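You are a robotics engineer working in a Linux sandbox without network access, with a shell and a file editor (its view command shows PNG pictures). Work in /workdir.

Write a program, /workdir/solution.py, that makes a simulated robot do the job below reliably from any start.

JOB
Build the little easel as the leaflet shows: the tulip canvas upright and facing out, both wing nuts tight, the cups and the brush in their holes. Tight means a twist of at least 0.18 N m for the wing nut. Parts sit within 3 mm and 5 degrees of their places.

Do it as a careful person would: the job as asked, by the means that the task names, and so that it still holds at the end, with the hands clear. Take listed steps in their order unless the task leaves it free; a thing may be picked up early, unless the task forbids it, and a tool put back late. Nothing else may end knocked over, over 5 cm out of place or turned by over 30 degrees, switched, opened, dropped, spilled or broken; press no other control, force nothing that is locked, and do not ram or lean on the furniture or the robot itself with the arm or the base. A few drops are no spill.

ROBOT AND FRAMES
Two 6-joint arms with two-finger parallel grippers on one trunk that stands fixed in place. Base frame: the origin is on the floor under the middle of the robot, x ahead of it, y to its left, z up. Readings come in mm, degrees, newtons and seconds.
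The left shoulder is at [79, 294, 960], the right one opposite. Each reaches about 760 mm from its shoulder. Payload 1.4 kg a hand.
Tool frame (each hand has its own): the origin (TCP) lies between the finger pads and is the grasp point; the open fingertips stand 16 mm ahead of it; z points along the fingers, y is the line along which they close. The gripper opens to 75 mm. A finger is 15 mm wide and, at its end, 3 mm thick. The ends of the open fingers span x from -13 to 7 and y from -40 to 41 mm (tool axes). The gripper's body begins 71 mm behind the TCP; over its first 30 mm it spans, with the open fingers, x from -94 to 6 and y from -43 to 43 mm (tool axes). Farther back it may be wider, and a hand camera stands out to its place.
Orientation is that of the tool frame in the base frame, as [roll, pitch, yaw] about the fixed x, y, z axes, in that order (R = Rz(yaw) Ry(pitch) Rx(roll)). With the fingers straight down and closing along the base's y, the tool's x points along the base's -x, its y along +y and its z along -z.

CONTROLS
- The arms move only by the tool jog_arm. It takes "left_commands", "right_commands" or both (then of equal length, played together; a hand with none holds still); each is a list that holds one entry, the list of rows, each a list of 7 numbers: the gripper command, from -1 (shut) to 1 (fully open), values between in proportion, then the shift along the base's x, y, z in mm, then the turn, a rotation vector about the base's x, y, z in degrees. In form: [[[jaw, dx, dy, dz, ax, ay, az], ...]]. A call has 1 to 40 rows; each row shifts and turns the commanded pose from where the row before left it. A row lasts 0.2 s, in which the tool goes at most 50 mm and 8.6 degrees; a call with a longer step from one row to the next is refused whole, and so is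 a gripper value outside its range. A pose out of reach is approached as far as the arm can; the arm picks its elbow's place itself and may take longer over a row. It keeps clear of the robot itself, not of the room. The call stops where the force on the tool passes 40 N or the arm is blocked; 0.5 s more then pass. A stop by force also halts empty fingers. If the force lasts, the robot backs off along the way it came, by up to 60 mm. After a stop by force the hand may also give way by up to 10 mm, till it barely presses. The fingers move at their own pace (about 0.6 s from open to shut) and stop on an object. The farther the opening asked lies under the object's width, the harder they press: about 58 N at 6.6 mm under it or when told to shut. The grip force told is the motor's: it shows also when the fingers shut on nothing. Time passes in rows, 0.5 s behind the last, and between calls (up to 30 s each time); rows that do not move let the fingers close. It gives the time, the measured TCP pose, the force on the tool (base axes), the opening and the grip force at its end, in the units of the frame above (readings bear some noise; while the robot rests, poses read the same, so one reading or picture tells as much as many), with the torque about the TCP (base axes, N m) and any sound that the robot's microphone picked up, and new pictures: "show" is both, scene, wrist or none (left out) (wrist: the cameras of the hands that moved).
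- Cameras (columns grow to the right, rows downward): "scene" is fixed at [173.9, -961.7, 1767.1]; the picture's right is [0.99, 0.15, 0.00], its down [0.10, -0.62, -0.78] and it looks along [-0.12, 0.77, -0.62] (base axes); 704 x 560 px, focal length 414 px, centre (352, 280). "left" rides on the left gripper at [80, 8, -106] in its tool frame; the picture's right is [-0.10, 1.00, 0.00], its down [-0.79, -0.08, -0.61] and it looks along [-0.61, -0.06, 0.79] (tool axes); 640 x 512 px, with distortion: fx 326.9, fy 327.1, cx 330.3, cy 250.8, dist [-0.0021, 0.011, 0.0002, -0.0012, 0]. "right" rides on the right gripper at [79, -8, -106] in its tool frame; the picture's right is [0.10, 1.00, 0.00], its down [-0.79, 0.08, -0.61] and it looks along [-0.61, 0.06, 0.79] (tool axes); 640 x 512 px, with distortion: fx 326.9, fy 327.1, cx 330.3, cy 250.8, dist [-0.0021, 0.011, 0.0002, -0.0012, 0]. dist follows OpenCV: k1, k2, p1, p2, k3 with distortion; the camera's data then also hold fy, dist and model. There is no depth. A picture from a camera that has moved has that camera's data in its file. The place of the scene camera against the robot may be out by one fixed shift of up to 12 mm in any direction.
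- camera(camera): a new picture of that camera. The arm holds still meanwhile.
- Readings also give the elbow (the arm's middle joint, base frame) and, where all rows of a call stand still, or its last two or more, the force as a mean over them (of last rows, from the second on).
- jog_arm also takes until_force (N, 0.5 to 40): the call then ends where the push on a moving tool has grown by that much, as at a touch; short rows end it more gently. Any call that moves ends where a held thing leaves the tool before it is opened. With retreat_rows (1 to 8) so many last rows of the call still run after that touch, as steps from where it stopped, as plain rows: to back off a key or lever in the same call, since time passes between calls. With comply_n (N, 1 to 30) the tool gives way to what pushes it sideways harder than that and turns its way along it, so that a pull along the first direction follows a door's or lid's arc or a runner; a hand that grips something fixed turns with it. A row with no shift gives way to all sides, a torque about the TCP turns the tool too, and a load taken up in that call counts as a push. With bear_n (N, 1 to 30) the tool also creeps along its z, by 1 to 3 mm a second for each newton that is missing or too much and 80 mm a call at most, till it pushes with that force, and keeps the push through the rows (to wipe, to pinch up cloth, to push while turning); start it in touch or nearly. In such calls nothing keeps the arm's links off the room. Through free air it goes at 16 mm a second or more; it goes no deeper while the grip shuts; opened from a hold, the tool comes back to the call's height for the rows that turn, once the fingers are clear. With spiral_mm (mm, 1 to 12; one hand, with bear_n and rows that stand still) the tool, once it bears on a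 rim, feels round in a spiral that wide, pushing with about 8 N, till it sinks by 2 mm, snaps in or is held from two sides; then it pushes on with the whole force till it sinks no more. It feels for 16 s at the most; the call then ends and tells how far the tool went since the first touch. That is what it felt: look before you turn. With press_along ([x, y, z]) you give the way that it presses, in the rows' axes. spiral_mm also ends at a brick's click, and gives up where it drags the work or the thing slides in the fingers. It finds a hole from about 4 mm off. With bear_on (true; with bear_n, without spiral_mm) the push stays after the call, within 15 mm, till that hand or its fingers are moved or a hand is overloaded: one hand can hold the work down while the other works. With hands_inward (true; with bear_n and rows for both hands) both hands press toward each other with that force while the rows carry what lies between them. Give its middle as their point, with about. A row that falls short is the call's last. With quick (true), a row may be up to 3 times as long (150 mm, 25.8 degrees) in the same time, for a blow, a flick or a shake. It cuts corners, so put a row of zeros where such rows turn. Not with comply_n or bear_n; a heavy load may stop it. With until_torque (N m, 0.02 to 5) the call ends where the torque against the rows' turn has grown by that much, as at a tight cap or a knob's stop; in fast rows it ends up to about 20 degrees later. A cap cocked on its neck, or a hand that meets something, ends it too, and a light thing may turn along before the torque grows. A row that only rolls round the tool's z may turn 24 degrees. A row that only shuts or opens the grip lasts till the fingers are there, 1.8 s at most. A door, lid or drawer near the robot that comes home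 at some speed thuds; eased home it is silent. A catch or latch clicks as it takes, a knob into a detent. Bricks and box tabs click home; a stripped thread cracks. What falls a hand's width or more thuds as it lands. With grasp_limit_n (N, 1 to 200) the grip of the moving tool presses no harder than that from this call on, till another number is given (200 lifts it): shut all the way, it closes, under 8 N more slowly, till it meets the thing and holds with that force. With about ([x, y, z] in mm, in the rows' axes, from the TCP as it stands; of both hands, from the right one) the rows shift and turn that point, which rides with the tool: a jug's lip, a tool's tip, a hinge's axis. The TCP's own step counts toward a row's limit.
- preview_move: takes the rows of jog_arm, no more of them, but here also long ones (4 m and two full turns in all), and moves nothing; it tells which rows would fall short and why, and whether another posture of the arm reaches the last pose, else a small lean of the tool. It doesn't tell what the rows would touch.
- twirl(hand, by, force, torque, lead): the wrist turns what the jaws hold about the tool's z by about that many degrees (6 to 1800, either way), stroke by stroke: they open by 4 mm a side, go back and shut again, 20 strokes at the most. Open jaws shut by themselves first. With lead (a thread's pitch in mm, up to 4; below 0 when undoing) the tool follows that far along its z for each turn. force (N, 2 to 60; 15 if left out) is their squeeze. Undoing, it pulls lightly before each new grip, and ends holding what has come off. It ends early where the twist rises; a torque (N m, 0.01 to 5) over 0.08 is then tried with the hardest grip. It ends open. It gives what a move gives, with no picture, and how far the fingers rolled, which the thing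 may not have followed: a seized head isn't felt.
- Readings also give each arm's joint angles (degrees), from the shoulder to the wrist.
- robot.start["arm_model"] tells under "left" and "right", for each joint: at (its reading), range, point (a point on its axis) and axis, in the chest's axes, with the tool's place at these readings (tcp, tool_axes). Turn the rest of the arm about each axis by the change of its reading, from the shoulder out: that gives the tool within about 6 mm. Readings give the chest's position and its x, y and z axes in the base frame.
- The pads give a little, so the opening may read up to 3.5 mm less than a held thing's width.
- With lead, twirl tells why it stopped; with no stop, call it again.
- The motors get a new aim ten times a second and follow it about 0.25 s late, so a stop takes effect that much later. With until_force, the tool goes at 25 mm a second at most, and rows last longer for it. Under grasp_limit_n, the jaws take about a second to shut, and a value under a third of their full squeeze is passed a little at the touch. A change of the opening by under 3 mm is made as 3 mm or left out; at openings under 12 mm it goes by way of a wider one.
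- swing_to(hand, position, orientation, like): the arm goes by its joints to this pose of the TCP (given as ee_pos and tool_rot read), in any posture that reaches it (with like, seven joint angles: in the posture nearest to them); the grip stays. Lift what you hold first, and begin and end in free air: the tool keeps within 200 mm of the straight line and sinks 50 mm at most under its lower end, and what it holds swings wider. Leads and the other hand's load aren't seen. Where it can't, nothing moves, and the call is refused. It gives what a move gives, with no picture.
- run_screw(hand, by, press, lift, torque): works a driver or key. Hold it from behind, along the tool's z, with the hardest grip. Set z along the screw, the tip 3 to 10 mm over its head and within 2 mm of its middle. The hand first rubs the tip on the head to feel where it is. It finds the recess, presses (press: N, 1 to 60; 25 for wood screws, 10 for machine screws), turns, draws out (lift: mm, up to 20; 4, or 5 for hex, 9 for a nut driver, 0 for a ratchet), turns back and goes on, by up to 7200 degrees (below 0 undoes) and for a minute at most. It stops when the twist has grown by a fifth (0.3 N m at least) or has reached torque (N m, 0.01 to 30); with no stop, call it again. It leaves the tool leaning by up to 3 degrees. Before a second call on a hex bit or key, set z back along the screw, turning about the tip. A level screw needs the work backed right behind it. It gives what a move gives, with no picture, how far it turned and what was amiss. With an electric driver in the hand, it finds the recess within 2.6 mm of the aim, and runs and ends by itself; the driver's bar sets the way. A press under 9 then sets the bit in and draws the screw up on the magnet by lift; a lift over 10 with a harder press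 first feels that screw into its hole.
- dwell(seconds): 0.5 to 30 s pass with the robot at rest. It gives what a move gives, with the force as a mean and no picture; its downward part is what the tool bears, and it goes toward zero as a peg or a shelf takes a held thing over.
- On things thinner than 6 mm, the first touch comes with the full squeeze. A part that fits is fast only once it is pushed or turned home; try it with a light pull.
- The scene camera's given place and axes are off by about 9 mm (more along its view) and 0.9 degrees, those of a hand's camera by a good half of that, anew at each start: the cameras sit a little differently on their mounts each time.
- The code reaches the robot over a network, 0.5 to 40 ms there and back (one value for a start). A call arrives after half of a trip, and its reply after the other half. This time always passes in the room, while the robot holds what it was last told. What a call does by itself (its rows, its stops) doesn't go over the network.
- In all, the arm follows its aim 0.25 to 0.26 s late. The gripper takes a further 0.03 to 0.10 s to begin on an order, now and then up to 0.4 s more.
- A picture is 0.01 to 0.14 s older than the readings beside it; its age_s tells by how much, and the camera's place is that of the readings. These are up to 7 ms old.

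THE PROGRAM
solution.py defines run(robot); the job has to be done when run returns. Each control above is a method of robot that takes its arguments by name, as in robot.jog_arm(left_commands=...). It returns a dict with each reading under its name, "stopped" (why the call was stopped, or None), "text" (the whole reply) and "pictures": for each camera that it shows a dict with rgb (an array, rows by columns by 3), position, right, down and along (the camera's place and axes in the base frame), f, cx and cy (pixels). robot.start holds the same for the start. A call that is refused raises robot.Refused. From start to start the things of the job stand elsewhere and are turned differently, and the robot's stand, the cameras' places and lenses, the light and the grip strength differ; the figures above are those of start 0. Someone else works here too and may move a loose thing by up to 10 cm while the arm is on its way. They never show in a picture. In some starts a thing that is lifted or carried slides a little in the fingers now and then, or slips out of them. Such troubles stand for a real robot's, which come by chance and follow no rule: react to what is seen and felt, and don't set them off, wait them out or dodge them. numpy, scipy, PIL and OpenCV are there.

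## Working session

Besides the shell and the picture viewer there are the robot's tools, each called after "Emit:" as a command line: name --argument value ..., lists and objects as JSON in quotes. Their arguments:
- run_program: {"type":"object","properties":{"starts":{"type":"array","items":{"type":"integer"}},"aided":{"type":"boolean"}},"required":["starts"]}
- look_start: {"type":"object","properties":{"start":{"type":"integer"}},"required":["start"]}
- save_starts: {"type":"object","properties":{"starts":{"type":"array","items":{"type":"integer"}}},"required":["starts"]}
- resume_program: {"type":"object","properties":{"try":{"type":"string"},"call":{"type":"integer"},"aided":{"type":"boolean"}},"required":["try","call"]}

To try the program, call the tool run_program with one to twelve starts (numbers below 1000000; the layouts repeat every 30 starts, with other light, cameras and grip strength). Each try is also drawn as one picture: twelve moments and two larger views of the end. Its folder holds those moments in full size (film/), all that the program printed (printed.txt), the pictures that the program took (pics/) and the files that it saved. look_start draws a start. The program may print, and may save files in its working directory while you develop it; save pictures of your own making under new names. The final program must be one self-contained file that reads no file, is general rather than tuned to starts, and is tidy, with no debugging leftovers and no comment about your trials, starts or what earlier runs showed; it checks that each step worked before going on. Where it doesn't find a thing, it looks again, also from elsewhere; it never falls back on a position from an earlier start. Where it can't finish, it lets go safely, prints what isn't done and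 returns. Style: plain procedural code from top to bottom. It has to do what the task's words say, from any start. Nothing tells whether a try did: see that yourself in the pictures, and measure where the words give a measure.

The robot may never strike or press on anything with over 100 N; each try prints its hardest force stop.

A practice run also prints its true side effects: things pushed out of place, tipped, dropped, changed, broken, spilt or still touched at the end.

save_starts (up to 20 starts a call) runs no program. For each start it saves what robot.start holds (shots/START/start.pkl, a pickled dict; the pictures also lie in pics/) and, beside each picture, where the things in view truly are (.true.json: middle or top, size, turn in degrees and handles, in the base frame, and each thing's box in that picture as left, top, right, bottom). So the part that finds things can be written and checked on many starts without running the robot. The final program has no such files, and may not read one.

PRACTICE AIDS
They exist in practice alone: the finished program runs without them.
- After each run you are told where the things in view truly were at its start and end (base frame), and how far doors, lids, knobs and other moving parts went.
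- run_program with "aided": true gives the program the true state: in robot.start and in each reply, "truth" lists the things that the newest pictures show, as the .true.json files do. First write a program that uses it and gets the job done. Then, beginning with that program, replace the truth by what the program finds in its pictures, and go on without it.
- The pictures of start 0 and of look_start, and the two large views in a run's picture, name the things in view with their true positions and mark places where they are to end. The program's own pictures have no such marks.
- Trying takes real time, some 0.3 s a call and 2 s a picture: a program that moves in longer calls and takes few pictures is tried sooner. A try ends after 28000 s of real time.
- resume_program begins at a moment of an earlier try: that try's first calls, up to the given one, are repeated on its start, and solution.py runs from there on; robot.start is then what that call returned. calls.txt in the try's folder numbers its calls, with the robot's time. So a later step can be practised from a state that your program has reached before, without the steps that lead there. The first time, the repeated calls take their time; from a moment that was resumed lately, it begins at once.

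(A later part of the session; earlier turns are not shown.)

```bash
cd /workdir && sed -n 470,920p src/work.py
```

```text
    part = tool(held['hand']) @ held['pose']
    own = unit((inv(part) @ camera_pose(held['hand'], angles(held['hand'])))[:3, 3] - tips.mean(0))
    known = np.diag(1 / np.square([2.0] * 6))
    known[:3, :3] += (np.eye(3) - np.outer(own, own)) / 0.6 ** 2
    across = np.eye(3) - np.outer(step['out'], step['out']) * 0.8
    doubts = []
    for T in options:
        view = dict(S['blank'][hand], pose=T @ S['mount'][hand])
        for_part, for_mate = around(view)
        C, E, X = inv(view['pose']) @ part, inv(view['pose']) @ W, adjoint(inv(part) @ W)
        spread = X @ np.linalg.inv(edge_info(view, mate, E, for_mate) + easel_known) @ X.T + slop(C, tips.mean(0))
        info = edge_info(view, held['model'], C, for_part)
        spread = np.linalg.inv(known + np.linalg.solve(np.eye(6) + info @ spread, info))
        at_tips = [across @ goal[:3, :3] @ adjoint(frame(-tip))[:3] for tip in tips]
        doubts.append(np.sqrt(max(np.trace(A @ spread @ A.T) for A in at_tips)))
    for k in np.argsort(doubts)[:4]:
        try:
            travel(hand, options[k], 75)
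            log('watch', len(options), np.sort(doubts)[[0, len(doubts) // 2]], options[k][:3, 3])
            return [hand]
        except Trouble:
            continue
    return []


def see_base(view, reach=5):
    """Fits the base to the view, near where it was last seen."""
    base = S['things']['base']
    prior, others = inv(view['pose']) @ base['pose'], in_front(view, 'base')
    start = best_shift(view, base['model'], prior, reach, others)
    result = fit(view, base['model'], start, [6, 6, 1.5, 0.3, 0.3, 2], others, (4, 2.5, 1.5, 1, 0.8), prior)
    result['pose'] = view['pose'] @ result['C']
    log_fit(view, 'base', base['model'], result, others, gap(base['pose'], result['pose']))
    return result


def follow_base(views, reach=5):
    """Notes where the base has been pushed to, if it has. True if it was seen."""
    base = S['things']['base']
    good = [r for r in (see_base(view, reach) for view in views) if r['support'] > 0.65 and r['count'] > 70]
    if good:
        moved = np.average([gap(base['pose'], r['pose'])[[0, 1, 5]] for r in good], 0, [r['count'] ** 2 for r in good])
        if norm(moved[:2]) > 2.5 or abs(moved[2]) > 0.6:
            log('easel moved', moved)
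            base['pose'] = nudged(base['pose'], moved)
    return len(good) > 0


def see_mate(view, step, others):
    """Fits the part of the easel that the step's part goes into."""
    mate, known = easel_parts(step)
    prior = inv(view['pose']) @ S['things']['base']['pose']
    starts = (prior, best_shift(view, mate, prior, 9, others))
    result = max((fit(view, mate, start, known, others, (3, 2, 1.5, 1, 0.8), prior) for start in starts), key=lambda r: r['support'])
    log_fit(view, 'mate', mate, result, others, untwist(inv(prior) @ result['C']))
    return result


def known_about(T, shifts, turns):
    """A prior in a model's frame, from spreads along and about the axes of a frame T in it."""
    back = adjoint(inv(T))
    return back.T @ np.diag(1 / np.square([*shifts, *turns])) @ back


def evidence(result, prior, hold, spread):
    """What a fit's edges alone tell about the change from its prior, given a further spread: a weight and a pull."""
    damp = np.linalg.inv(np.eye(6) + result['info'] @ spread) * (result['support'] > 0.45)
    return damp @ result['info'], damp @ (result['info'] + hold) @ untwist(inv(prior) @ result['C'])


def see_held(view, others):
    """Fits the held part in its own hand's view, and follows it if it has slid between the pads."""
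    held = S['held']
    to_camera = inv(view['pose']) @ tool(held['hand'])
    prior, pads = to_camera @ held['taken'], inv(held['taken']) @ PAD
    hold = known_about(pads, (1, 0.25, 1), (0.4, 0.7, 0.4))
    result = fit(view, held['model'], prior, hold, others, (2.5, 1.5, 1, 0.8))
    if result['support'] < (0.5 if result['count'] < 80 else 0.75):
        loose = known_about(pads, (4, 0.4, 4), (0.7, 6, 0.7))
        starts = [prior @ pads @ shift(x, 0, z) @ ry(turn) @ inv(pads) for x, z, turn in SLIDES]
        best = max((fit(view, held['model'], start, loose, others, prior=prior) for start in starts), key=lambda r: r['support'])
        if best['support'] > max(result['support'] + 0.15, 0.65):
            log('slid in the hand', result['support'], best['support'], untwist(inv(prior @ pads) @ best['C'] @ pads))
            prior, hold, held['taken'] = best['C'], hold / 4, inv(to_camera) @ best['C']
            result = fit(view, held['model'], prior, hold, others, (1.5, 1, 0.8))
    log_fit(view, 'held ' + held['name'], held['model'], result, others, untwist(inv(prior @ pads) @ result['C'] @ pads))
    return result['support'], hold, *evidence(result, prior, hold, slop(prior, pads[:3, 3]))


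SLIDES = [(0, 0, 0), (0, 0, 4), (4, 0, 0), (-4, 0, 0), (0, 0, 6), (0, 0, -6), (0, 0, 13), (0, 0, -13)]


def line_up(step, hands):
    """Measures how the held part stands to its place in the easel, with the cameras of these hands, its own first.

    Two small errors are weighed, both in the part's frame: of the hand against the easel, and of the part in the hand.
    True if the part was seen in the hand.
    """
    held, views = S['held'], [look(hand) for hand in hands]
    seen = follow_base(views)
    W, tip = S['things']['base']['pose'], np.mean(step['tips'], 0)
    known = easel_parts(step)[1]
    support, hold, weight, own_pull = see_held(views[0], around(views[0])[0])
    X = inv(W) @ tool(held['hand']) @ held['taken']
    total, pull, both = np.zeros((12, 12)), np.concatenate([np.zeros(6), own_pull]), np.hstack([np.eye(6)] * 2)
    total[:6, :6], total[6:, 6:] = known_about(inv(held['taken']), (2.5, 2.5, 2.5), (0.5, 0.5, 0.5)), hold + weight
    for view in views:
        for_part, for_mate = around(view)
        prior = inv(view['pose']) @ W
        mate = see_mate(view, step, for_mate)
        seen |= mate['support'] > 0.4
        if view is views[0]:
            weight, more = evidence(mate, prior, known, slop(prior, apply(X, tip)))
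            total[:6, :6] += adjoint(X).T @ weight @ adjoint(X)
            pull[:6] -= adjoint(X).T @ more
        elif mate['support'] > 0.45:
            so_far, A = both @ np.linalg.solve(total, pull), adjoint(inv(X))
            spread = A @ np.linalg.inv(mate['info'] + known) @ A.T + slop(mate['C'] @ X, tip)
            hold = np.linalg.inv(both @ np.linalg.solve(total, both.T) + spread) / 2
            prior = mate['C'] @ X @ twist(so_far)
            part = fit(view, held['model'], prior, hold, for_part, (3, 2, 1.5, 1, 0.8))
            log_fit(view, held['name'], held['model'], part, for_part, untwist(inv(prior) @ part['C']))
            weight, more = evidence(part, prior, hold, spread)
            total += both.T @ weight @ both
            pull += both.T @ (more + weight @ so_far)
    if not seen:
        S['doubts'].add('base')
        raise Trouble('the easel is not where it was')
    change = np.linalg.solve(total, pull)
    log('line_up', change, np.sqrt(np.diag(both @ np.linalg.solve(total, both.T))))
    held['pose'] = held['taken'] @ twist(both @ change)
    return support > 0.5


def ramp(keys):
    """Rows between key rows; the first number of a key tells how many rows lead to it."""
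    keys = np.array(keys, float)
    return np.concatenate([keys[:1, 1:]] + [np.linspace(a[1:], b[1:], int(b[0]) + 1)[1:] for a, b in zip(keys, keys[1:])])


def leaning(step, goal, signs):
    """The tool's poses, forces and bearing points that work a part in: it lands leaning, so that one edge dips into the
    hole, slides till that edge meets the hole's wall, and is then set straight."""
    held, W = S['held'], S['things']['base']['pose']
    out = W[:3, :3] @ step['out']
    u, v = signs[0] * W[:3, 0], signs[1] * np.cross(out, W[:3, 0])
    mouth = frame(out * step['lead']) @ W @ goal @ inv(held['pose'])
    tips = apply(held['pose'], np.array(step['tips'], float))
    first = tips[(apply(mouth, tips) @ u).argmax()]
    lean, swing = (5.0, 0.0) if len(tips) == 1 else (3.0, 1.3)
    # rows, lean to u and to v, swing of the far tip, slide along u and v, height, force along u and v, press, way to the middle
    k = ramp([(0, lean, 5, -swing, -2.2, -2.2, 5, 0, 0, 0, 0), (4, lean, 5, -swing, -2.2, -2.2, -1.5, 0, 0, 0, 0),
              (2, lean, 5, -swing, -2.2, -2.2, -1.5, 0, 0, 1, 0), (6, lean, 5, -swing, 1.2, 1.2, -1.5, 0.7, 0.7, 1, 0),
              (2, lean, 5, -swing, 1.2, 1.2, -3, 0.7, 0.7, 1.2, 0), (5, 0, 5, -swing, 0, 1.2, -4, 0, 0.7, 1.2, 1),
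              (5, 0, 5, swing, 0, 1.2, -4, 0, 0.7, 1.2, 1), (5, 0, 0, 0, 0, 0, -5, 0, 0, 1.5, 1),
              (2, 0.7, 0, 0, 0, 0, -5, 0, 0, 1.8, 1), (2, -0.7, -1, 0, 0, 0, -5, 0, 0, 1.8, 1), (2, 0, 0, 0, 0, 0, -5, 0, 0, 1.8, 1)])
    k[:, 5] = np.maximum(k[:, 5], -0.9 / stiffness(held['hand'], mouth, first, out))
    u2, v2, pivot = step['sense'] * u, step['sense'] * v, apply(mouth, first)
    turns = rot(k[:, :3] @ [np.cross(out, u), np.cross(out, v), np.cross(v2, u)])
    poses = frame(pivot + k[:, 3:6] @ [u2, v2, out], turns) @ frame(-pivot) @ mouth
    return poses, k[:, 6:9] @ [u2, v2, -out], first + k[:, 9:] * (tips.mean(0) - first)


def height_of(step, goal):
    """How far the held part's tips still are from home, the farthest of them."""
    held, W = S['held'], S['things']['base']['pose']
    tips = np.array(step['tips'], float)
    return ((apply(inv(W) @ tool(held['hand']) @ held['pose'], tips) - apply(goal, tips)) @ step['out']).max()


def way_in(step, goal, height):
    """The tool's pose with the held part so high over its home."""
    return S['things']['base']['pose'] @ frame(step['out'] * height) @ goal @ inv(S['held']['pose'])


def turned(T, point, turns):
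    """The tool's pose turned about one of its points by each of the rotation vectors."""
    return frame(apply(T, point), rot(turns)) @ frame(-apply(T, point)) @ T


def relax(hand):
    """Takes the strain off a hand that is held fast."""
    for _ in range(2):
        drive(hand, [tool(hand)] * 2)


def press_home(step, goal, hands):
    """Pushes the entered part home, harder and with a wiggle where it sticks. True if it got there."""
    held, W = S['held'], S['things']['base']['pose']
    hand, out, tip = held['hand'], W[:3, :3] @ step['out'], apply(held['pose'], np.mean(step['tips'], 0))
    S['goal'][hand] = way_in(step, goal, max(min(height_of(step, goal), step['lead'] - 5), 0))
    glide(hand, way_in(step, goal, -1), 6, push=-out * step['force'][0] / 2, point=tip)
    log('home?', height_of(step, goal), off_by(hand, way_in(step, goal, 0), tip))
    T = way_in(step, goal, 0)
    wiggle = np.array([(1, 0), (0, 1), (-1, 0), (0, -1), (0, 0), (0, 0)]) @ [W[:3, 0], np.cross(out, W[:3, 0])] * 0.8
    for force in step['force']:
        drive(hand, turned(T, tip, wiggle), -out * force, tip, (6, 2))
        log('pushed', force, height_of(step, goal), off_by(hand, T, tip), gap(T, tool(hand))[3:], S['now'][hand + '_force'])
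        if height_of(step, goal) < 0.8:
            break
    drive(hand, [T] * 2, pace=(6, 2))
    log('eased', height_of(step, goal), off_by(hand, T, tip))
    return height_of(step, goal) < 3


def centre_home(step, goal, hands):
    """Stands the canvas down in the middle of the groove, along which it can slide."""
    held, along = S['held'], S['things']['base']['pose'][:3, 0]
    hand, lead = held['hand'], 0.0
    for attempt in range(6):
        S['goal'][hand], T = tool(hand), frame(along * lead) @ way_in(step, goal, 0)
        settle(hand, shift(z=4) @ T, held['pose'][:3, 3], 1.0, tries=2)
        drive(hand, shift(z=np.array([2, 0, -1, -1, -1])) @ T, -np.array([0, 0, 0, 1, 2])[:, None] * UP, held['pose'][:3, 3])
        line_up(step, hands)
        aside = off_by(hand, way_in(step, goal, 0), held['pose'][:3, 3]) @ along
        log('aside', aside, height_of(step, goal))
        if abs(aside) < 1.0:
            break
        lead -= aside / 2
    return height_of(step, goal) < 3


def see_nut(hand, pose):
    """Where the nut stands on its stud and how it is turned, seen between the open fingers; None if it isn't there."""
    view = look(hand)
    prior = inv(view['pose']) @ pose
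    best = fit(view, NUT, best_shift(view, NUT, prior, 6), [2, 2, 1, 0.5, 0.5, 1.5], (), (3, 2, 1.5, 1, 0.8), prior)
    if best['support'] < 0.62:
        starts = [best_shift(view, NUT, prior @ rz(turn), 12) for turn in range(0, 180, 12)]
        best = max((fit(view, NUT, start, [3, 3, 1, 0.5, 0.5, 5]) for start in starts), key=lambda r: r['support'])
    seen = view['pose'] @ best['C']
    log_fit(view, 'nut', NUT, best, (), gap(pose, seen))
    return frame(seen[:3, 3]) @ rz(yaw_of(seen)) if best['support'] > 0.55 else None


def turn_nut(hand, at, grip, start, end):
    """Turns the gripped nut clockwise from start to end, slowly once it bites. True if it is tight."""
    def trails(turn):
        return wrap(yaw_of(tool(hand) @ inv(grip)) - turn)

    if drive(hand, frame(at) @ rz(np.linspace(start, end, 13)[1:]) @ grip, pace=(30, 8), until_torque=0.15) and trails(end) < 1.3:
        log('stroke', start - end, trails(end), opening(hand))
        return False
    for turn in np.arange(end + trails(end) - 3, end - 4, -3):
        drive(hand, [frame(at) @ rz(turn) @ grip] * 3)
        log('tighten', turn - end, trails(turn), S['now'][hand + '_ft_torque'][2])
        if trails(turn) > TIGHT and abs(S['now'][hand + '_ft_torque'][2]) > 0.28:
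            return True
    return False


def screw_home(step, goal, hands):
    """Runs the caught nut down in quarter turns, holding it by the hub and by the wing tips in turn, till it is tight."""
    line_up(step, hands)
    log('caught?', height_of(step, goal))
    if height_of(step, goal) > step['lead'] - 1.6:
        return False
    held, S['held'] = S['held'], None
    hand, grip = held['hand'], inv(held['pose'])
    end, nut = yaw_of(S['things']['base']['pose'] @ goal) - 90, tool(hand) @ held['pose']
    start, unseen = end + 90, 0
    for stroke in range(48):
        if turn_nut(hand, nut[:3, 3], grip, start, end):
            S['held'] = dict(held, width=opening(hand))
            return True
        nut = tool(hand) @ inv(grip)
        nut, grip = frame(nut[:3, 3]) @ rz(yaw_of(nut)), shift(z=1) @ inv(held['pose'])
        drive(hand, [tool(hand)] * 3 + list(frame(nut[:3, 3]) @ rz(np.linspace(end, end + 90, 13)) @ grip), pace=(30, 8), width=46)
        seen = see_nut(hand, nut)
        nut, unseen = (nut, unseen + 1) if seen is None else (seen, 0)
        start = min(end + 12 + (yaw_of(nut) - end - 12) % 90, end + 96)
        settle(hand, frame(nut[:3, 3]) @ rz(start) @ grip, held['pose'][:3, 3], 1.2, tries=2)
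        set_grip(hand, 0, 2)
        if opening(hand) < 9 or unseen > 5:
            break
    raise Trouble('the ' + held['name'] + ' could not be tightened')


TIGHT = 1.9


def drop_home(step, goal, hands):
    """Lowers the washer till the fingertips are just over the crossbar. True if it is seen to be on the stud."""
    held = S['held']
    S['goal'][held['hand']] = way_in(step, goal, height_of(step, goal))
    glide(held['hand'], way_in(step, goal, 3), 2)
    seen = line_up(step, hands)
    off = off_by(held['hand'], way_in(step, goal, 0), held['pose'][:3, 3])
    log('home?', seen, off, (tool(held['hand']) @ held['pose'])[2, 2])
    return seen and norm(off[:2]) < 3 and off[2] < 6.5


def twist_in(step, goal, hands):
    """Twists the entered peg on, under a push that the loose base can bear. True if it is far enough in to stay."""
    held = S['held']
    hand, out, tip = held['hand'], S['things']['base']['pose'][:3, :3] @ step['out'], apply(held['pose'], step['tips'][0])
    for force in step['force']:
        k = ramp([(0, 0, force / 2), (2, 0, force)] + [(3, 8, force), (3, -8, force)] * 4 + [(3, 0, force)])
        drive(hand, turned(way_in(step, goal, max(height_of(step, goal) - 2, 0)), tip, k[:, :1] * out), -k[:, 1:] * out, tip)
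        drive(hand, [way_in(step, goal, height_of(step, goal))] * 3)
        line_up(step, hands)
        depth = step['lead'] - height_of(step, goal)
        log('twisted', force, depth, off_by(hand, way_in(step, goal, 0), tip))
        if not 1.5 < depth < 6:
            break
    return depth > 3


def insert(step, goal, hands):
    """Works the held part into the mouth of its place and then home."""
    held, lead = S['held'], step['lead']
    hand, out = held['hand'], S['things']['base']['pose'][:3, :3] @ step['out']
    strokes = np.array([leaning(step, goal, signs)[0][[0, 6, 14, 24]] for signs in step['leans']])
    q, slack = solve_arm(hand, strokes)
    free = clearance(hand, q.reshape(-1, 6), opening(hand), obstacles(hand)).reshape(slack.shape)
    ease = np.minimum(slack.min(1), 6) + np.minimum(free.min(1), 3) * 2
    order = [int(k) for k in np.argsort(-ease) if ease[k] > min(ease.max() - 2, 4)]
    log('leans', slack.min(1), free.min(1), order)
    for attempt in range(12):
        settle(hand, way_in(step, goal, lead + 6), apply(held['pose'], np.mean(step['tips'], 0)), 1.5, out, 2)
        line_up(step, hands)
        poses, forces, points = leaning(step, goal, step['leans'][order[attempt % len(order)]])
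        settle(hand, poses[0], points[0], 1.0, out, 3)
        drive(hand, poses[1:], forces[1:], points[1:])
        log('entered?', attempt, height_of(step, goal) - lead, off_by(hand, poses[-1], points[-1]))
        if height_of(step, goal) < lead - step['bite'] and step['finish'](step, goal, hands):
            return
        drive(hand, [tool(hand)] * 2)
    raise Trouble('the ' + held['name'] + ' did not go in')


def bring(step, goal):
    """Takes the held part to just before its place, and the other hand to where it can watch. Gives the hands that see it."""
    hand = S['held']['hand']
    travel(hand, S['things']['base']['pose'] @ frame(step['hover']) @ goal @ inv(S['held']['pose']))
    hands = [hand] + watch(step, goal, [way_in(step, goal, 0), way_in(step, goal, step['lead'])])
    line_up(step, hands)
    return hands


# ---------------------------------------------------------------- checking a fitted part, and pinching a peg home

def see_fitted(view, name, step):
    """How the part that was let go sits in the easel, or None if the view doesn't show it there; and the easel's pose."""
    thing = S['things'][name]
    follow_base([view])
    thing['pose'] = S['things']['base']['pose'] @ thing['seat']
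    mate, slide = see_mate(view, step, in_front(view, 'base')), 4 * (step['kind'] == 'peg')
    prior, others = mate['C'] @ thing['seat'], in_front(view, name)
    hold = firmness(thing['seat'], 1.2 + slide * np.abs(step['out']), (1.5, 1.5, 1.5))
    starts = [mate['C'] @ frame(step['out'] * way * slide) @ thing['seat'] for way in {0, -1, 1, -2, -3, 2} if slide or way == 0]
    part = max((fit(view, thing['model'], start, hold, others, (3, 2, 1.5, 1, 0.8)) for start in starts), key=lambda r: r['support'])
    seat, line = inv(mate['C']) @ part['C'], unit(apply(inv(mate['C']), (0, 0, 0)) - thing['seat'][:3, 3])
    off = gap(thing['seat'], seat)[:3] * (1 - np.abs(step['out']) * (slide > 0))
    log_fit(view, 'placed ' + name, thing['model'], part, others, gap(step['goal'], seat))
    log('placed', name, view['hand'], mate['support'], part['count'], part['support'], gap(step['goal'], seat)[:3], norm(off - line * (off @ line)))
    there = part['support'] > 0.56 and part['count'] > 20 and norm(off - line * (off @ line)) < 3
    return seat if there else None, view['pose'] @ mate['C']


def is_there(name, step):
    """True if a hand's camera shows the part in its place, from where the hands are or from another side."""
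    for turn, hand in enumerate([S['things'][name]['by'], OTHER[S['things'][name]['by']]] * 3):
        if turn > 1:
            poses = lookouts(hand, S['things'][name]['pose'][:3, 3], 160 + 20 * turn, obstacles(hand))
            if len(poses) == 0:
                continue
            travel(hand, poses[0], 75)
        if see_fitted(look(hand), name, step)[0] is not None:
            return True
    return False


PINCH = np.array([-3.0, 0.0, 7.0])


def pinch_costs(hand, step, things, least=2):
    """The least cost of setting the fingers before a peg and behind its upright, first straight and then askew.

    Gives that cost and, in the base's frame, the tool's two poses; the hand comes from the upright's outer side.
    """
    outward = 90 - 90 * np.sign(step['goal'][0, 3])
    flip, pitch, roll, askew = np.array([(180 * (pitch > 0), pitch, roll, askew) for pitch in (-46, -50, -55, -60, 60, 63)
                                         for roll in (0, -4, 4) for askew in (-33, 33)]).T
    poses = np.array([step['goal'] @ shift(y=-4) @ rx(roll) @ rz(outward + flip + turn) @ ry(-pitch) @ frame(R=DOWN) @ frame(-PINCH)
                      for turn in (0 * askew, askew)])
    stations = np.concatenate([poses, shift(y=-8) @ poses[:1], shift(y=-8) @ poses[:1] @ shift(z=-30), poses[1:] @ shift(z=-30)])
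    cost = effort(hand, things['base']['pose'] @ stations, 75, scenery(things), least) + np.abs(roll) / 4 + (pitch > 0)
    return cost.min(), poses[:, cost.argmin()]


def pinch(hand, end, width):
    """Shuts the fingers bit by bit from that opening on, while the tool goes to end, and opens them again."""
    poses = np.concatenate([[S['goal'][hand]] * 3, between(S['goal'][hand], end, 10), [end] * 4])
    S['goal'][hand] = end
    send(hand, forward(hand, beyond(hand, solve_arm(hand, poses)[0])), ramp([(0, width + 8), (3, width), (10, 29), (3, 25)])[:, 0], grasp_limit_n=200)
    log('pinched', opening(hand), S['now'][hand + '_gripper_force'], gap(end, tool(hand)))
    set_grip(hand, 68)


def pinch_home(name, step):
    """Squeezes the entered peg into its upright. True once it is seen to be home.

    The straight pinch ends when the peg's tip comes out behind and meets the finger; the askew one leaves room for the tip,
    and a last straight one sets the peg square again.
    """
    costs, poses = both_hands(pinch_costs, step, S['things'])
    log('pinch', costs)
    if np.isinf(costs.min()):
        raise Trouble('there is no room to press the ' + name + ' home')
    hand, (straight, askew) = list(SIDE)[costs.argmin()], poses[costs.argmin()]
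    park(OTHER[hand])
    travel(hand, S['things']['base']['pose'] @ shift(y=-6) @ straight @ shift(z=-30), 75)
    for attempt in range(5):
        seat, W = see_fitted(look(hand), name, step)
        log_truth(name)
        if seat is not None:
            S['things'][name]['seat'] = seat
        proud = (S['things'][name]['seat'] - step['goal'])[:3, 3] @ step['out']
        if seat is not None and proud < 1.5 + 0.3 * attempt or seat is None and attempt > 0:
            break
        if proud > 6:
            settle(hand, W @ shift(y=1 - proud / 2) @ straight, PINCH, 1.5, tries=2, width=75)
            pinch(hand, W @ shift(y=-1) @ straight, 38 + proud)
        glide(hand, W @ straight)
        settle(hand, W @ shift(y=-1) @ askew, PINCH, 1.5, tries=2)
        pinch(hand, W @ askew, 44)
        glide(hand, W @ shift(y=2) @ straight)
        pinch(hand, S['goal'][hand], 46)
        glide(hand, W @ straight @ shift(z=-30), width=75)
    return seat is not None and proud < 2.7


def step(kind, place, lead, hover, tips=((0, 0, 0),), out=UP, force=(2.5, 5, 10), sense=1, bite=3.2, finish=press_home,
         leans=((1, 1), (1, -1), (-1, -1), (-1, 1))):
    return dict(kind=kind, goal=shift(*place), lead=lead, hover=np.array(hover, float), tips=tips, out=np.array(out, float),
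                force=force, sense=sense, bite=bite, finish=finish, leans=leans)


ENDS = [(x, 0, 0) for x in POSTS]
ONE_WAY = ((1, -1), (-1, -1))
STEPS = ([step('upright', (x, 35, 0), 18, (0, 0, 48), [(0, 0, -18)]) for x in POSTS[::-1]]
         + [step('peg', (x, 27.2, 22), 20, (0, -42, 18), [(0, 20, 0)], (0, -1, 0), (2.5, 3, 3.5),
                 bite=1.2, finish=twist_in, leans=ONE_WAY) for x in POSTS]
         + [step('ledge', (0, 35, 29), 131, (0, 0, 178), ENDS, sense=-1),
            step('canvas', (0, 16.3, 42), 13, (0, -22, 42), ENDS, finish=centre_home, leans=ONE_WAY),
            step('clamp', (0, 35, 132), 28, (0, 0, 75), ENDS, sense=-1),
            step('crossbar', (0, 35, 160), 23, (0, 0, 48), ENDS, sense=-1)]
         + [step('washer', (x, 35, 172), 11, (0, 0, 36), sense=-1, finish=drop_home) for x in POSTS]
         + [step('nut', (x, 35, 174), 9, (0, 0, 34), sense=-1, bite=0.8, finish=screw_home) for x in POSTS]
         + [step('cup', (x, -50, -16), 16, (0, 0, 45)) for x in (-45, 45)] + [step('brush', (103, -48, -16), 16, (0, 0, 45))])
```

```bash
cd /workdir && cat src/find.py
```

```text
# ---------------------------------------------------------------- finding things

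CELL = 2.0
GRID = np.stack(np.meshgrid(np.arange(100, 860, CELL), np.arange(-820, 840, CELL), [TABLE], indexing='ij'), -1)[:, :, 0]
COARSE = cv2.resize(GRID, None, fx=1 / 5, fy=1 / 5)
# Each colour's log(red / green) and log(blue / green), less the table's, and how far each may stray from that.
TINTS = {'table': ((0, -0.05), (0.12, 0.3)), 'wood': ((0.4, -0.14), (0.17, 0.25)), 'dark': ((0.6, -0.12), (0.22, 0.3)),
         'brass': ((0.37, -0.7), (0.3, 0.45)), 'blue': ((-0.22, 0.6), (0.3, 0.35)), 'paper': ((0.25, 0.15), (0.2, 0.3)),
         'steel': ((0.3, 0.08), (0.17, 0.2)), 'red': ((1.0, -0.1), (0.55, 0.45))}


def likeness(view, *colours):
    """How much each pixel is of each of these colours."""
    level = np.log(cv2.GaussianBlur(np.float32(view['rgb']), (0, 0), 0.7) + 3)
    tint = level[..., ::2] - level[..., 1:2]
    green = tint[::3, ::3][(tint[::3, ::3] < [-0.02, -0.2]).all(-1) & (view['blocked'][::3, ::3] == 0)]
    tint -= np.median(green, 0) if len(green) > 300 else np.float32([-0.12, -0.41])
    away = [(tint - np.float32(TINTS[colour][0])) / np.float32(TINTS[colour][1]) for colour in colours]
    return np.dstack([np.clip(1.5 - np.hypot(part[..., 0], part[..., 1]), 0, 1) for part in away])


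def pixels(view, points, mask=None):
    """Where the points lie in the view, and how finely it shows a level face there; with a mask, zero on it and outside."""
    P = apply(inv(view['pose']), points)
    uv, shown = project(view, P), P[..., 2] > 40
    if mask is not None:
        shown &= (uv > 2).all(-1) & (uv < np.array(mask.shape[::-1]) - 3).all(-1) & (sample(mask, uv) == 0)
    return uv, shown * (view['pose'][2, 3] - points[..., 2]) * 300 ** 2 / norm(P) ** 3


def covered(view):
    """The pixels that the hand and the known things take up."""
    mask = view['blocked']
    for thing in S['things'].values():
        mask = cover(view, thing['model'], inv(view['pose']) @ thing['pose'], 2, mask)
    return mask


def from_above(views, colour, levels):
    """A map of the table: 1 where something of that colour stands between the levels, -1 where it is bare, 0 if unknown."""
    total, weights = 0, 0.02
    for view in views:
        layers = np.dstack([likeness(view, colour, 'table'), np.float32(covered(view) == 0)])
        coarse = np.float32([np.dstack(pixels(view, COARSE + level * UP)) for level in levels])
        maps = [cv2.resize(rough, GRID.shape[1::-1]) for rough in coarse]
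        found = np.array([cv2.remap(layers, np.ascontiguousarray(fine[..., :2]), None, cv2.INTER_LINEAR) for fine in maps])
        weight = maps[0][..., 2] * (found[..., 2].min(0) > 0.99)
        total, weights = total + weight * (found[..., 0].min(0) - found[..., 1].max(0)), weights + weight
    return total / weights


def find_table(views):
    """Notes the low and the high corner of the green table top."""
    green = cv2.blur(from_above(views, 'wood', [0]), (5, 5)) < -0.3
    labels = cv2.connectedComponents(cv2.morphologyEx(green.astype(np.uint8), cv2.MORPH_OPEN, np.ones((7, 7))))[1]
    sizes = np.bincount(labels.ravel()) * (np.arange(labels.max() + 1) > 0)
    S['table'] = np.percentile(GRID[sizes[labels] > sizes.max() / 10][:, :2], [0.2, 99.8], axis=0)


def on_table(points, margin):
    return ((points[..., :2] > S['table'][0] + margin) & (points[..., :2] < S['table'][1] - margin)).all(-1)


def footprint(model, pose, border):
    """A filter that answers to the model's outline from above, with bare table round it."""
    bodies = [apply(pose, body['corners']) for body in model['solids']]
    bodies = [corners[:, 1::-1] / CELL for corners in bodies if corners[:, 2].min() < 15]
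    half = int(np.abs(np.vstack(bodies)).max()) + border + 2
    inside = np.zeros((2 * half + 1,) * 2, np.uint8)
    for corners in bodies:
        cv2.fillConvexPoly(inside, cv2.convexHull(np.round((corners + half) * 8).astype(np.int32)), 1, shift=3)
    outside = cv2.dilate(inside, np.ones((2 * border + 1,) * 2)) - inside
    return np.float32(inside / inside.sum() - outside / outside.sum())


def centred(model, rest):
    """The resting pose, shifted so that the middle of what lies on the table is at the origin."""
    corners = apply(rest, np.vstack([body['corners'] for body in model['solids']]))
    low = corners[corners[:, 2] < 15]
    return frame(-(low.min(0) + low.max(0)) / 2 * [1, 1, 0]) @ rest


def guesses(views, kind, rest, count):
    """The likeliest places of a thing of that kind, by its colour and its outline from above, each with its score."""
    model = KINDS[kind].get('sign', KINDS[kind]['model'])
    rest, seen = centred(model, rest), from_above(views, KINDS[kind]['colour'], KINDS[kind]['levels'])
    best, yaws = np.zeros(seen.shape, np.float32), np.zeros(seen.shape)
    for yaw in range(0, 360, 5 if np.ptp(bounds(model)) > 60 else 15):
        score = cv2.filter2D(seen, -1, footprint(model, rz(yaw) @ rest, 3))
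        yaws[score > best], best = yaw, np.maximum(score, best)
    best *= on_table(GRID, 10)
    for _ in range(count):
        cell = np.unravel_index(best.argmax(), best.shape)
        yield best[cell], [frame(GRID[cell]) @ rz(yaws[cell] + flip) @ rest for flip in (0, 180)]
        best[norm(GRID - GRID[cell]) < 20] = 0


def judge(views, name, reach):
    """Refines a thing's place in the views. Gives the share of its edges that they bear out."""
    thing = S['things'][name]
    results = [sight(view, name, reach, max(reach, 4)) for view in views]
    weights = np.array([r['count'] / norm(r['C'][:3, 3]) for r in results]) ** 2 + 1e-9
    trust = weights * np.array([r['support'] for r in results]) ** 6 + 1e-15
    thing['pose'] = nudged(thing['pose'], np.average([gap(thing['pose'], r['pose'])[[0, 1, 5]] for r in results], 0, trust))
    return np.average([r['support'] for r in results], 0, weights)


def locate(views, name, hints=()):
    """Searches the views for a thing, among all that is not known yet, and notes it if found. Gives the places that look like it."""
    kind, masks, found = name.split()[0], [covered(view) for view in views], []
    points = KINDS[kind]['model']['points']
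    for score, poses in [(0.6, [pose]) for pose in hints] + list(guesses(views, kind, KINDS[kind]['rest'], 5)):
        shown = [np.sqrt(pixels(view, apply(poses[0], points), mask)[1].clip(0)).sum() for view, mask in zip(views, masks)]
        best = [views[k] for k in np.argsort(shown)[-3:]]
        for pose in poses * int(score > 0.42):
            S['things'][name] = easel(pose) if kind == 'base' else new_thing(kind, pose)
            judge(best, name, np.clip(np.ptp(points, axis=0).max() / 12, 5, 30))
            support = judge(best, name, 2) * on_table(S['things'][name]['pose'][:3, 3], 0)
            thing = S['things'].pop(name)
            inside = room(apply(thing['pose'], fill(thing['model'], 8)[:, None, :3]), np.zeros(1), scenery(S['things'])) < 0
            if inside.mean() < 0.25 or any(pose is hint for hint in hints):
                found.append((support + score / 3, support, score, thing))
    log('locate', name, *[np.array(f[1:3]) for f in sorted(found, key=lambda f: -f[0])[:4]])
    found.sort(key=lambda f: -f[0])
    S['things'].update([(name, thing) for total, support, score, thing in found if support > 0.5 and total > 0.85][:1])
    return [apply(thing['pose'], points.mean(0)) for total, support, score, thing in found if score > 0.62]


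def learn_from_base(views):
    """Finds the base while the arms' errors are still unknown, and learns them from where each view shows it."""
    def fits(pose, reach):
        return [fit(view, BASE, best_shift(view, BASE, inv(view['pose']) @ pose, reach), [30, 30, 30, 8, 8, 8],
                    widths=(8, 6, 4, 2.5, 1.5, 1, 0.8)) for view in views]

    poses = [pose for score, pair in guesses(views, 'base', KINDS['base']['rest'], 2) for pose in pair]
    pose, results = max(((pose, fits(pose, 45)) for pose in poses), key=lambda p: sum(r['support'] ** 4 * r['count'] for r in p[1]))
    S['marks'] = [pose]
    for _ in range(3):
        good = [(view, r) for view, r in zip(views, results) if r['support'] > 0.75 and r['count'] > 100]
        log('base', S['marks'][0][:2, 3], yaw_of(S['marks'][0]), [(r['count'], round(r['support'], 2)) for r in results if r['count']])
        if not good:
            raise Trouble('the base was not found')
        S['sights'] = []
        for view, result in good:
            note_sight(view, result, 0)
        calibrate()
        for view in views:
            view['pose'] = camera_pose(view['hand'], view['q'])
        results = fits(S['marks'][0], 8)
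    S['things']['base'] = easel(S['marks'][0])


SPOTS = GRID[30::8, ::8].reshape(-1, 3) + 8 * UP


def look_round(wanted, nearest):
    """Takes a view, from that distance or farther, of as much as it can of the spots of the table that are wanted."""
    chance, options = np.random.default_rng(int(wanted.sum() * 1000)), []
    for hand in SIDE:
        for point, distance in zip(chance.choice(SPOTS, 6, p=wanted / wanted.sum()), nearest + np.array([0, 0, 60, 60, 120, 180])):
            for T in lookouts(hand, point, distance, scenery(S['things']))[:5]:
                view = dict(S['blank'][hand], pose=T @ S['mount'][hand])
                options.append((wanted @ np.minimum(pixels(view, SPOTS, covered(view))[1], (240 / nearest) ** 2), hand, T))
    for gain, hand, T in sorted(options, key=lambda option: -option[0])[:5]:
        with contextlib.suppress(Trouble):
            park(OTHER[hand])
            travel(hand, T, 75)
            return [look(hand)]
    return []


def hunt(name, views=()):
    """Looks for a thing till it is found: round where it was, wherever else it could lie, and closely at what is like it."""
    if name == 'base':
        for hand in SIDE:
            park(hand)
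        top = bounds(S['things'][name]['model'])[:, 1, 2].max()
        S['keep_off'] = [(inv(S['things'][name]['pose']), np.array([-225, -180, -30]), np.array([225, 180, top]))]
    lost = S['things'].pop(name, None)
    hints = [lost['pose']] if lost else []
    views, wanted = list(views), on_table(SPOTS, 15) * np.clip(8 - SPOTS[:, 0] / 100, 1e-3, 1)
    for pose in hints:
        wanted *= 0.01 + np.exp(-(norm(SPOTS - pose[:3, 3]) / 90) ** 2)
    fresh, visited = views, [np.zeros(3)]
    for attempt in range(14):
        suspects = [spot for spot in locate(views, name, hints) if norm(spot - visited).min() > 25] if fresh else []
        if name in S['things']:
            S['things'][name]['hunted'] = True
            S['doubts'].discard(name)
            S['keep_off'] = []
            return views
        for view in fresh:
            wanted *= np.exp(-2.5 * pixels(view, SPOTS, covered(view))[1].clip(0, 1))
        if suspects and 2 * len(visited) < attempt + 3:
            visited.append(suspects[0])
            fresh = look_round(np.exp(-norm(SPOTS - suspects[0]) / 15), 170)
        else:
            fresh = look_round(wanted, 220)
        views = views + fresh
    S['things'].update({name: lost} if lost else {})
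    raise Trouble('the ' + name + ' was not found')


def turn_tulips_front(views):
    """Gives the canvas the pose, of the two that its outline allows, that has the red of the tulips on its front."""
    thing, red = S['things']['canvas'], {-1: [0.0], 1: [0.0]}
    for view in views:
        side = int(np.sign(apply(inv(thing['pose']), view['pose'][:3, 3])[1]))
        face = np.stack(np.meshgrid(np.arange(-60, 60, 2), [6 * side], np.arange(35, 80, 2)), -1).reshape(-1, 3)
        uv, weight = pixels(view, apply(thing['pose'], face), view['blocked'])
        red[side] += [sample(likeness(view, 'red')[..., 0], uv[weight > 0]).mean() - 0.02] if (weight > 0).mean() > 0.7 else []
    log('tulips', red)
    if sum(red[1]) > sum(red[-1]):
        thing['pose'] = thing['pose'] @ rz(180)


SURVEY = [(250, 440, 990, -70, 0), (400, 370, 1020, 5, 25), (300, 330, 1000, 0, 0), (300, 200, 990, -90, 0),
          (330, 110, 1000, -80, 22), (400, 110, 1020, -15, 25), (310, 100, 990, -20, 0)]
SOUGHT = ['leaflet', 'ledge', 'rack', 'clamp', 'upright 1', 'upright 2', 'crossbar', 'stand',
          'cup 1', 'cup 2', 'peg 1', 'peg 2', 'nut 1', 'nut 2']


def add_contents(name, views):
    """Adds the parts that a holder holds."""
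    things = S['things']
    if name == 'stand':
        things['stand']['model'] = STAND
        things['canvas'] = new_thing('canvas', things['stand']['pose'] @ shift(z=5))
        turn_tulips_front(views)
    if name == 'rack':
        for part, seat in (('brush', (0, 0, 4)), ('washer 1', (0, -55, 16)), ('washer 2', (0, -100, 16))):
            things[part] = new_thing(part.split()[0], things['rack']['pose'] @ shift(*seat))


def survey():
    """Learns the arms' errors and finds all that is on the table."""
    views = []
    park('right')
    for hand in SIDE:
        park(hand)
        find_camera(hand)
        for place in SURVEY:
            travel(hand, posture(hand, *place))
            views.append(look(hand))
        park(hand)
    find_table(views)
    learn_from_base(views)
    find_table(views)
    for name in SOUGHT:
        locate(views, name)
        if name in S['things']:
            add_contents(name, views)
    for name in SOUGHT:
        if name not in S['things']:
            views = hunt(name, views)
            add_contents(name, views)
    log('things', {name: np.round([*thing['pose'][:2, 3], yaw_of(thing['pose'])]).tolist() for name, thing in S['things'].items()}, S['table'])
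```

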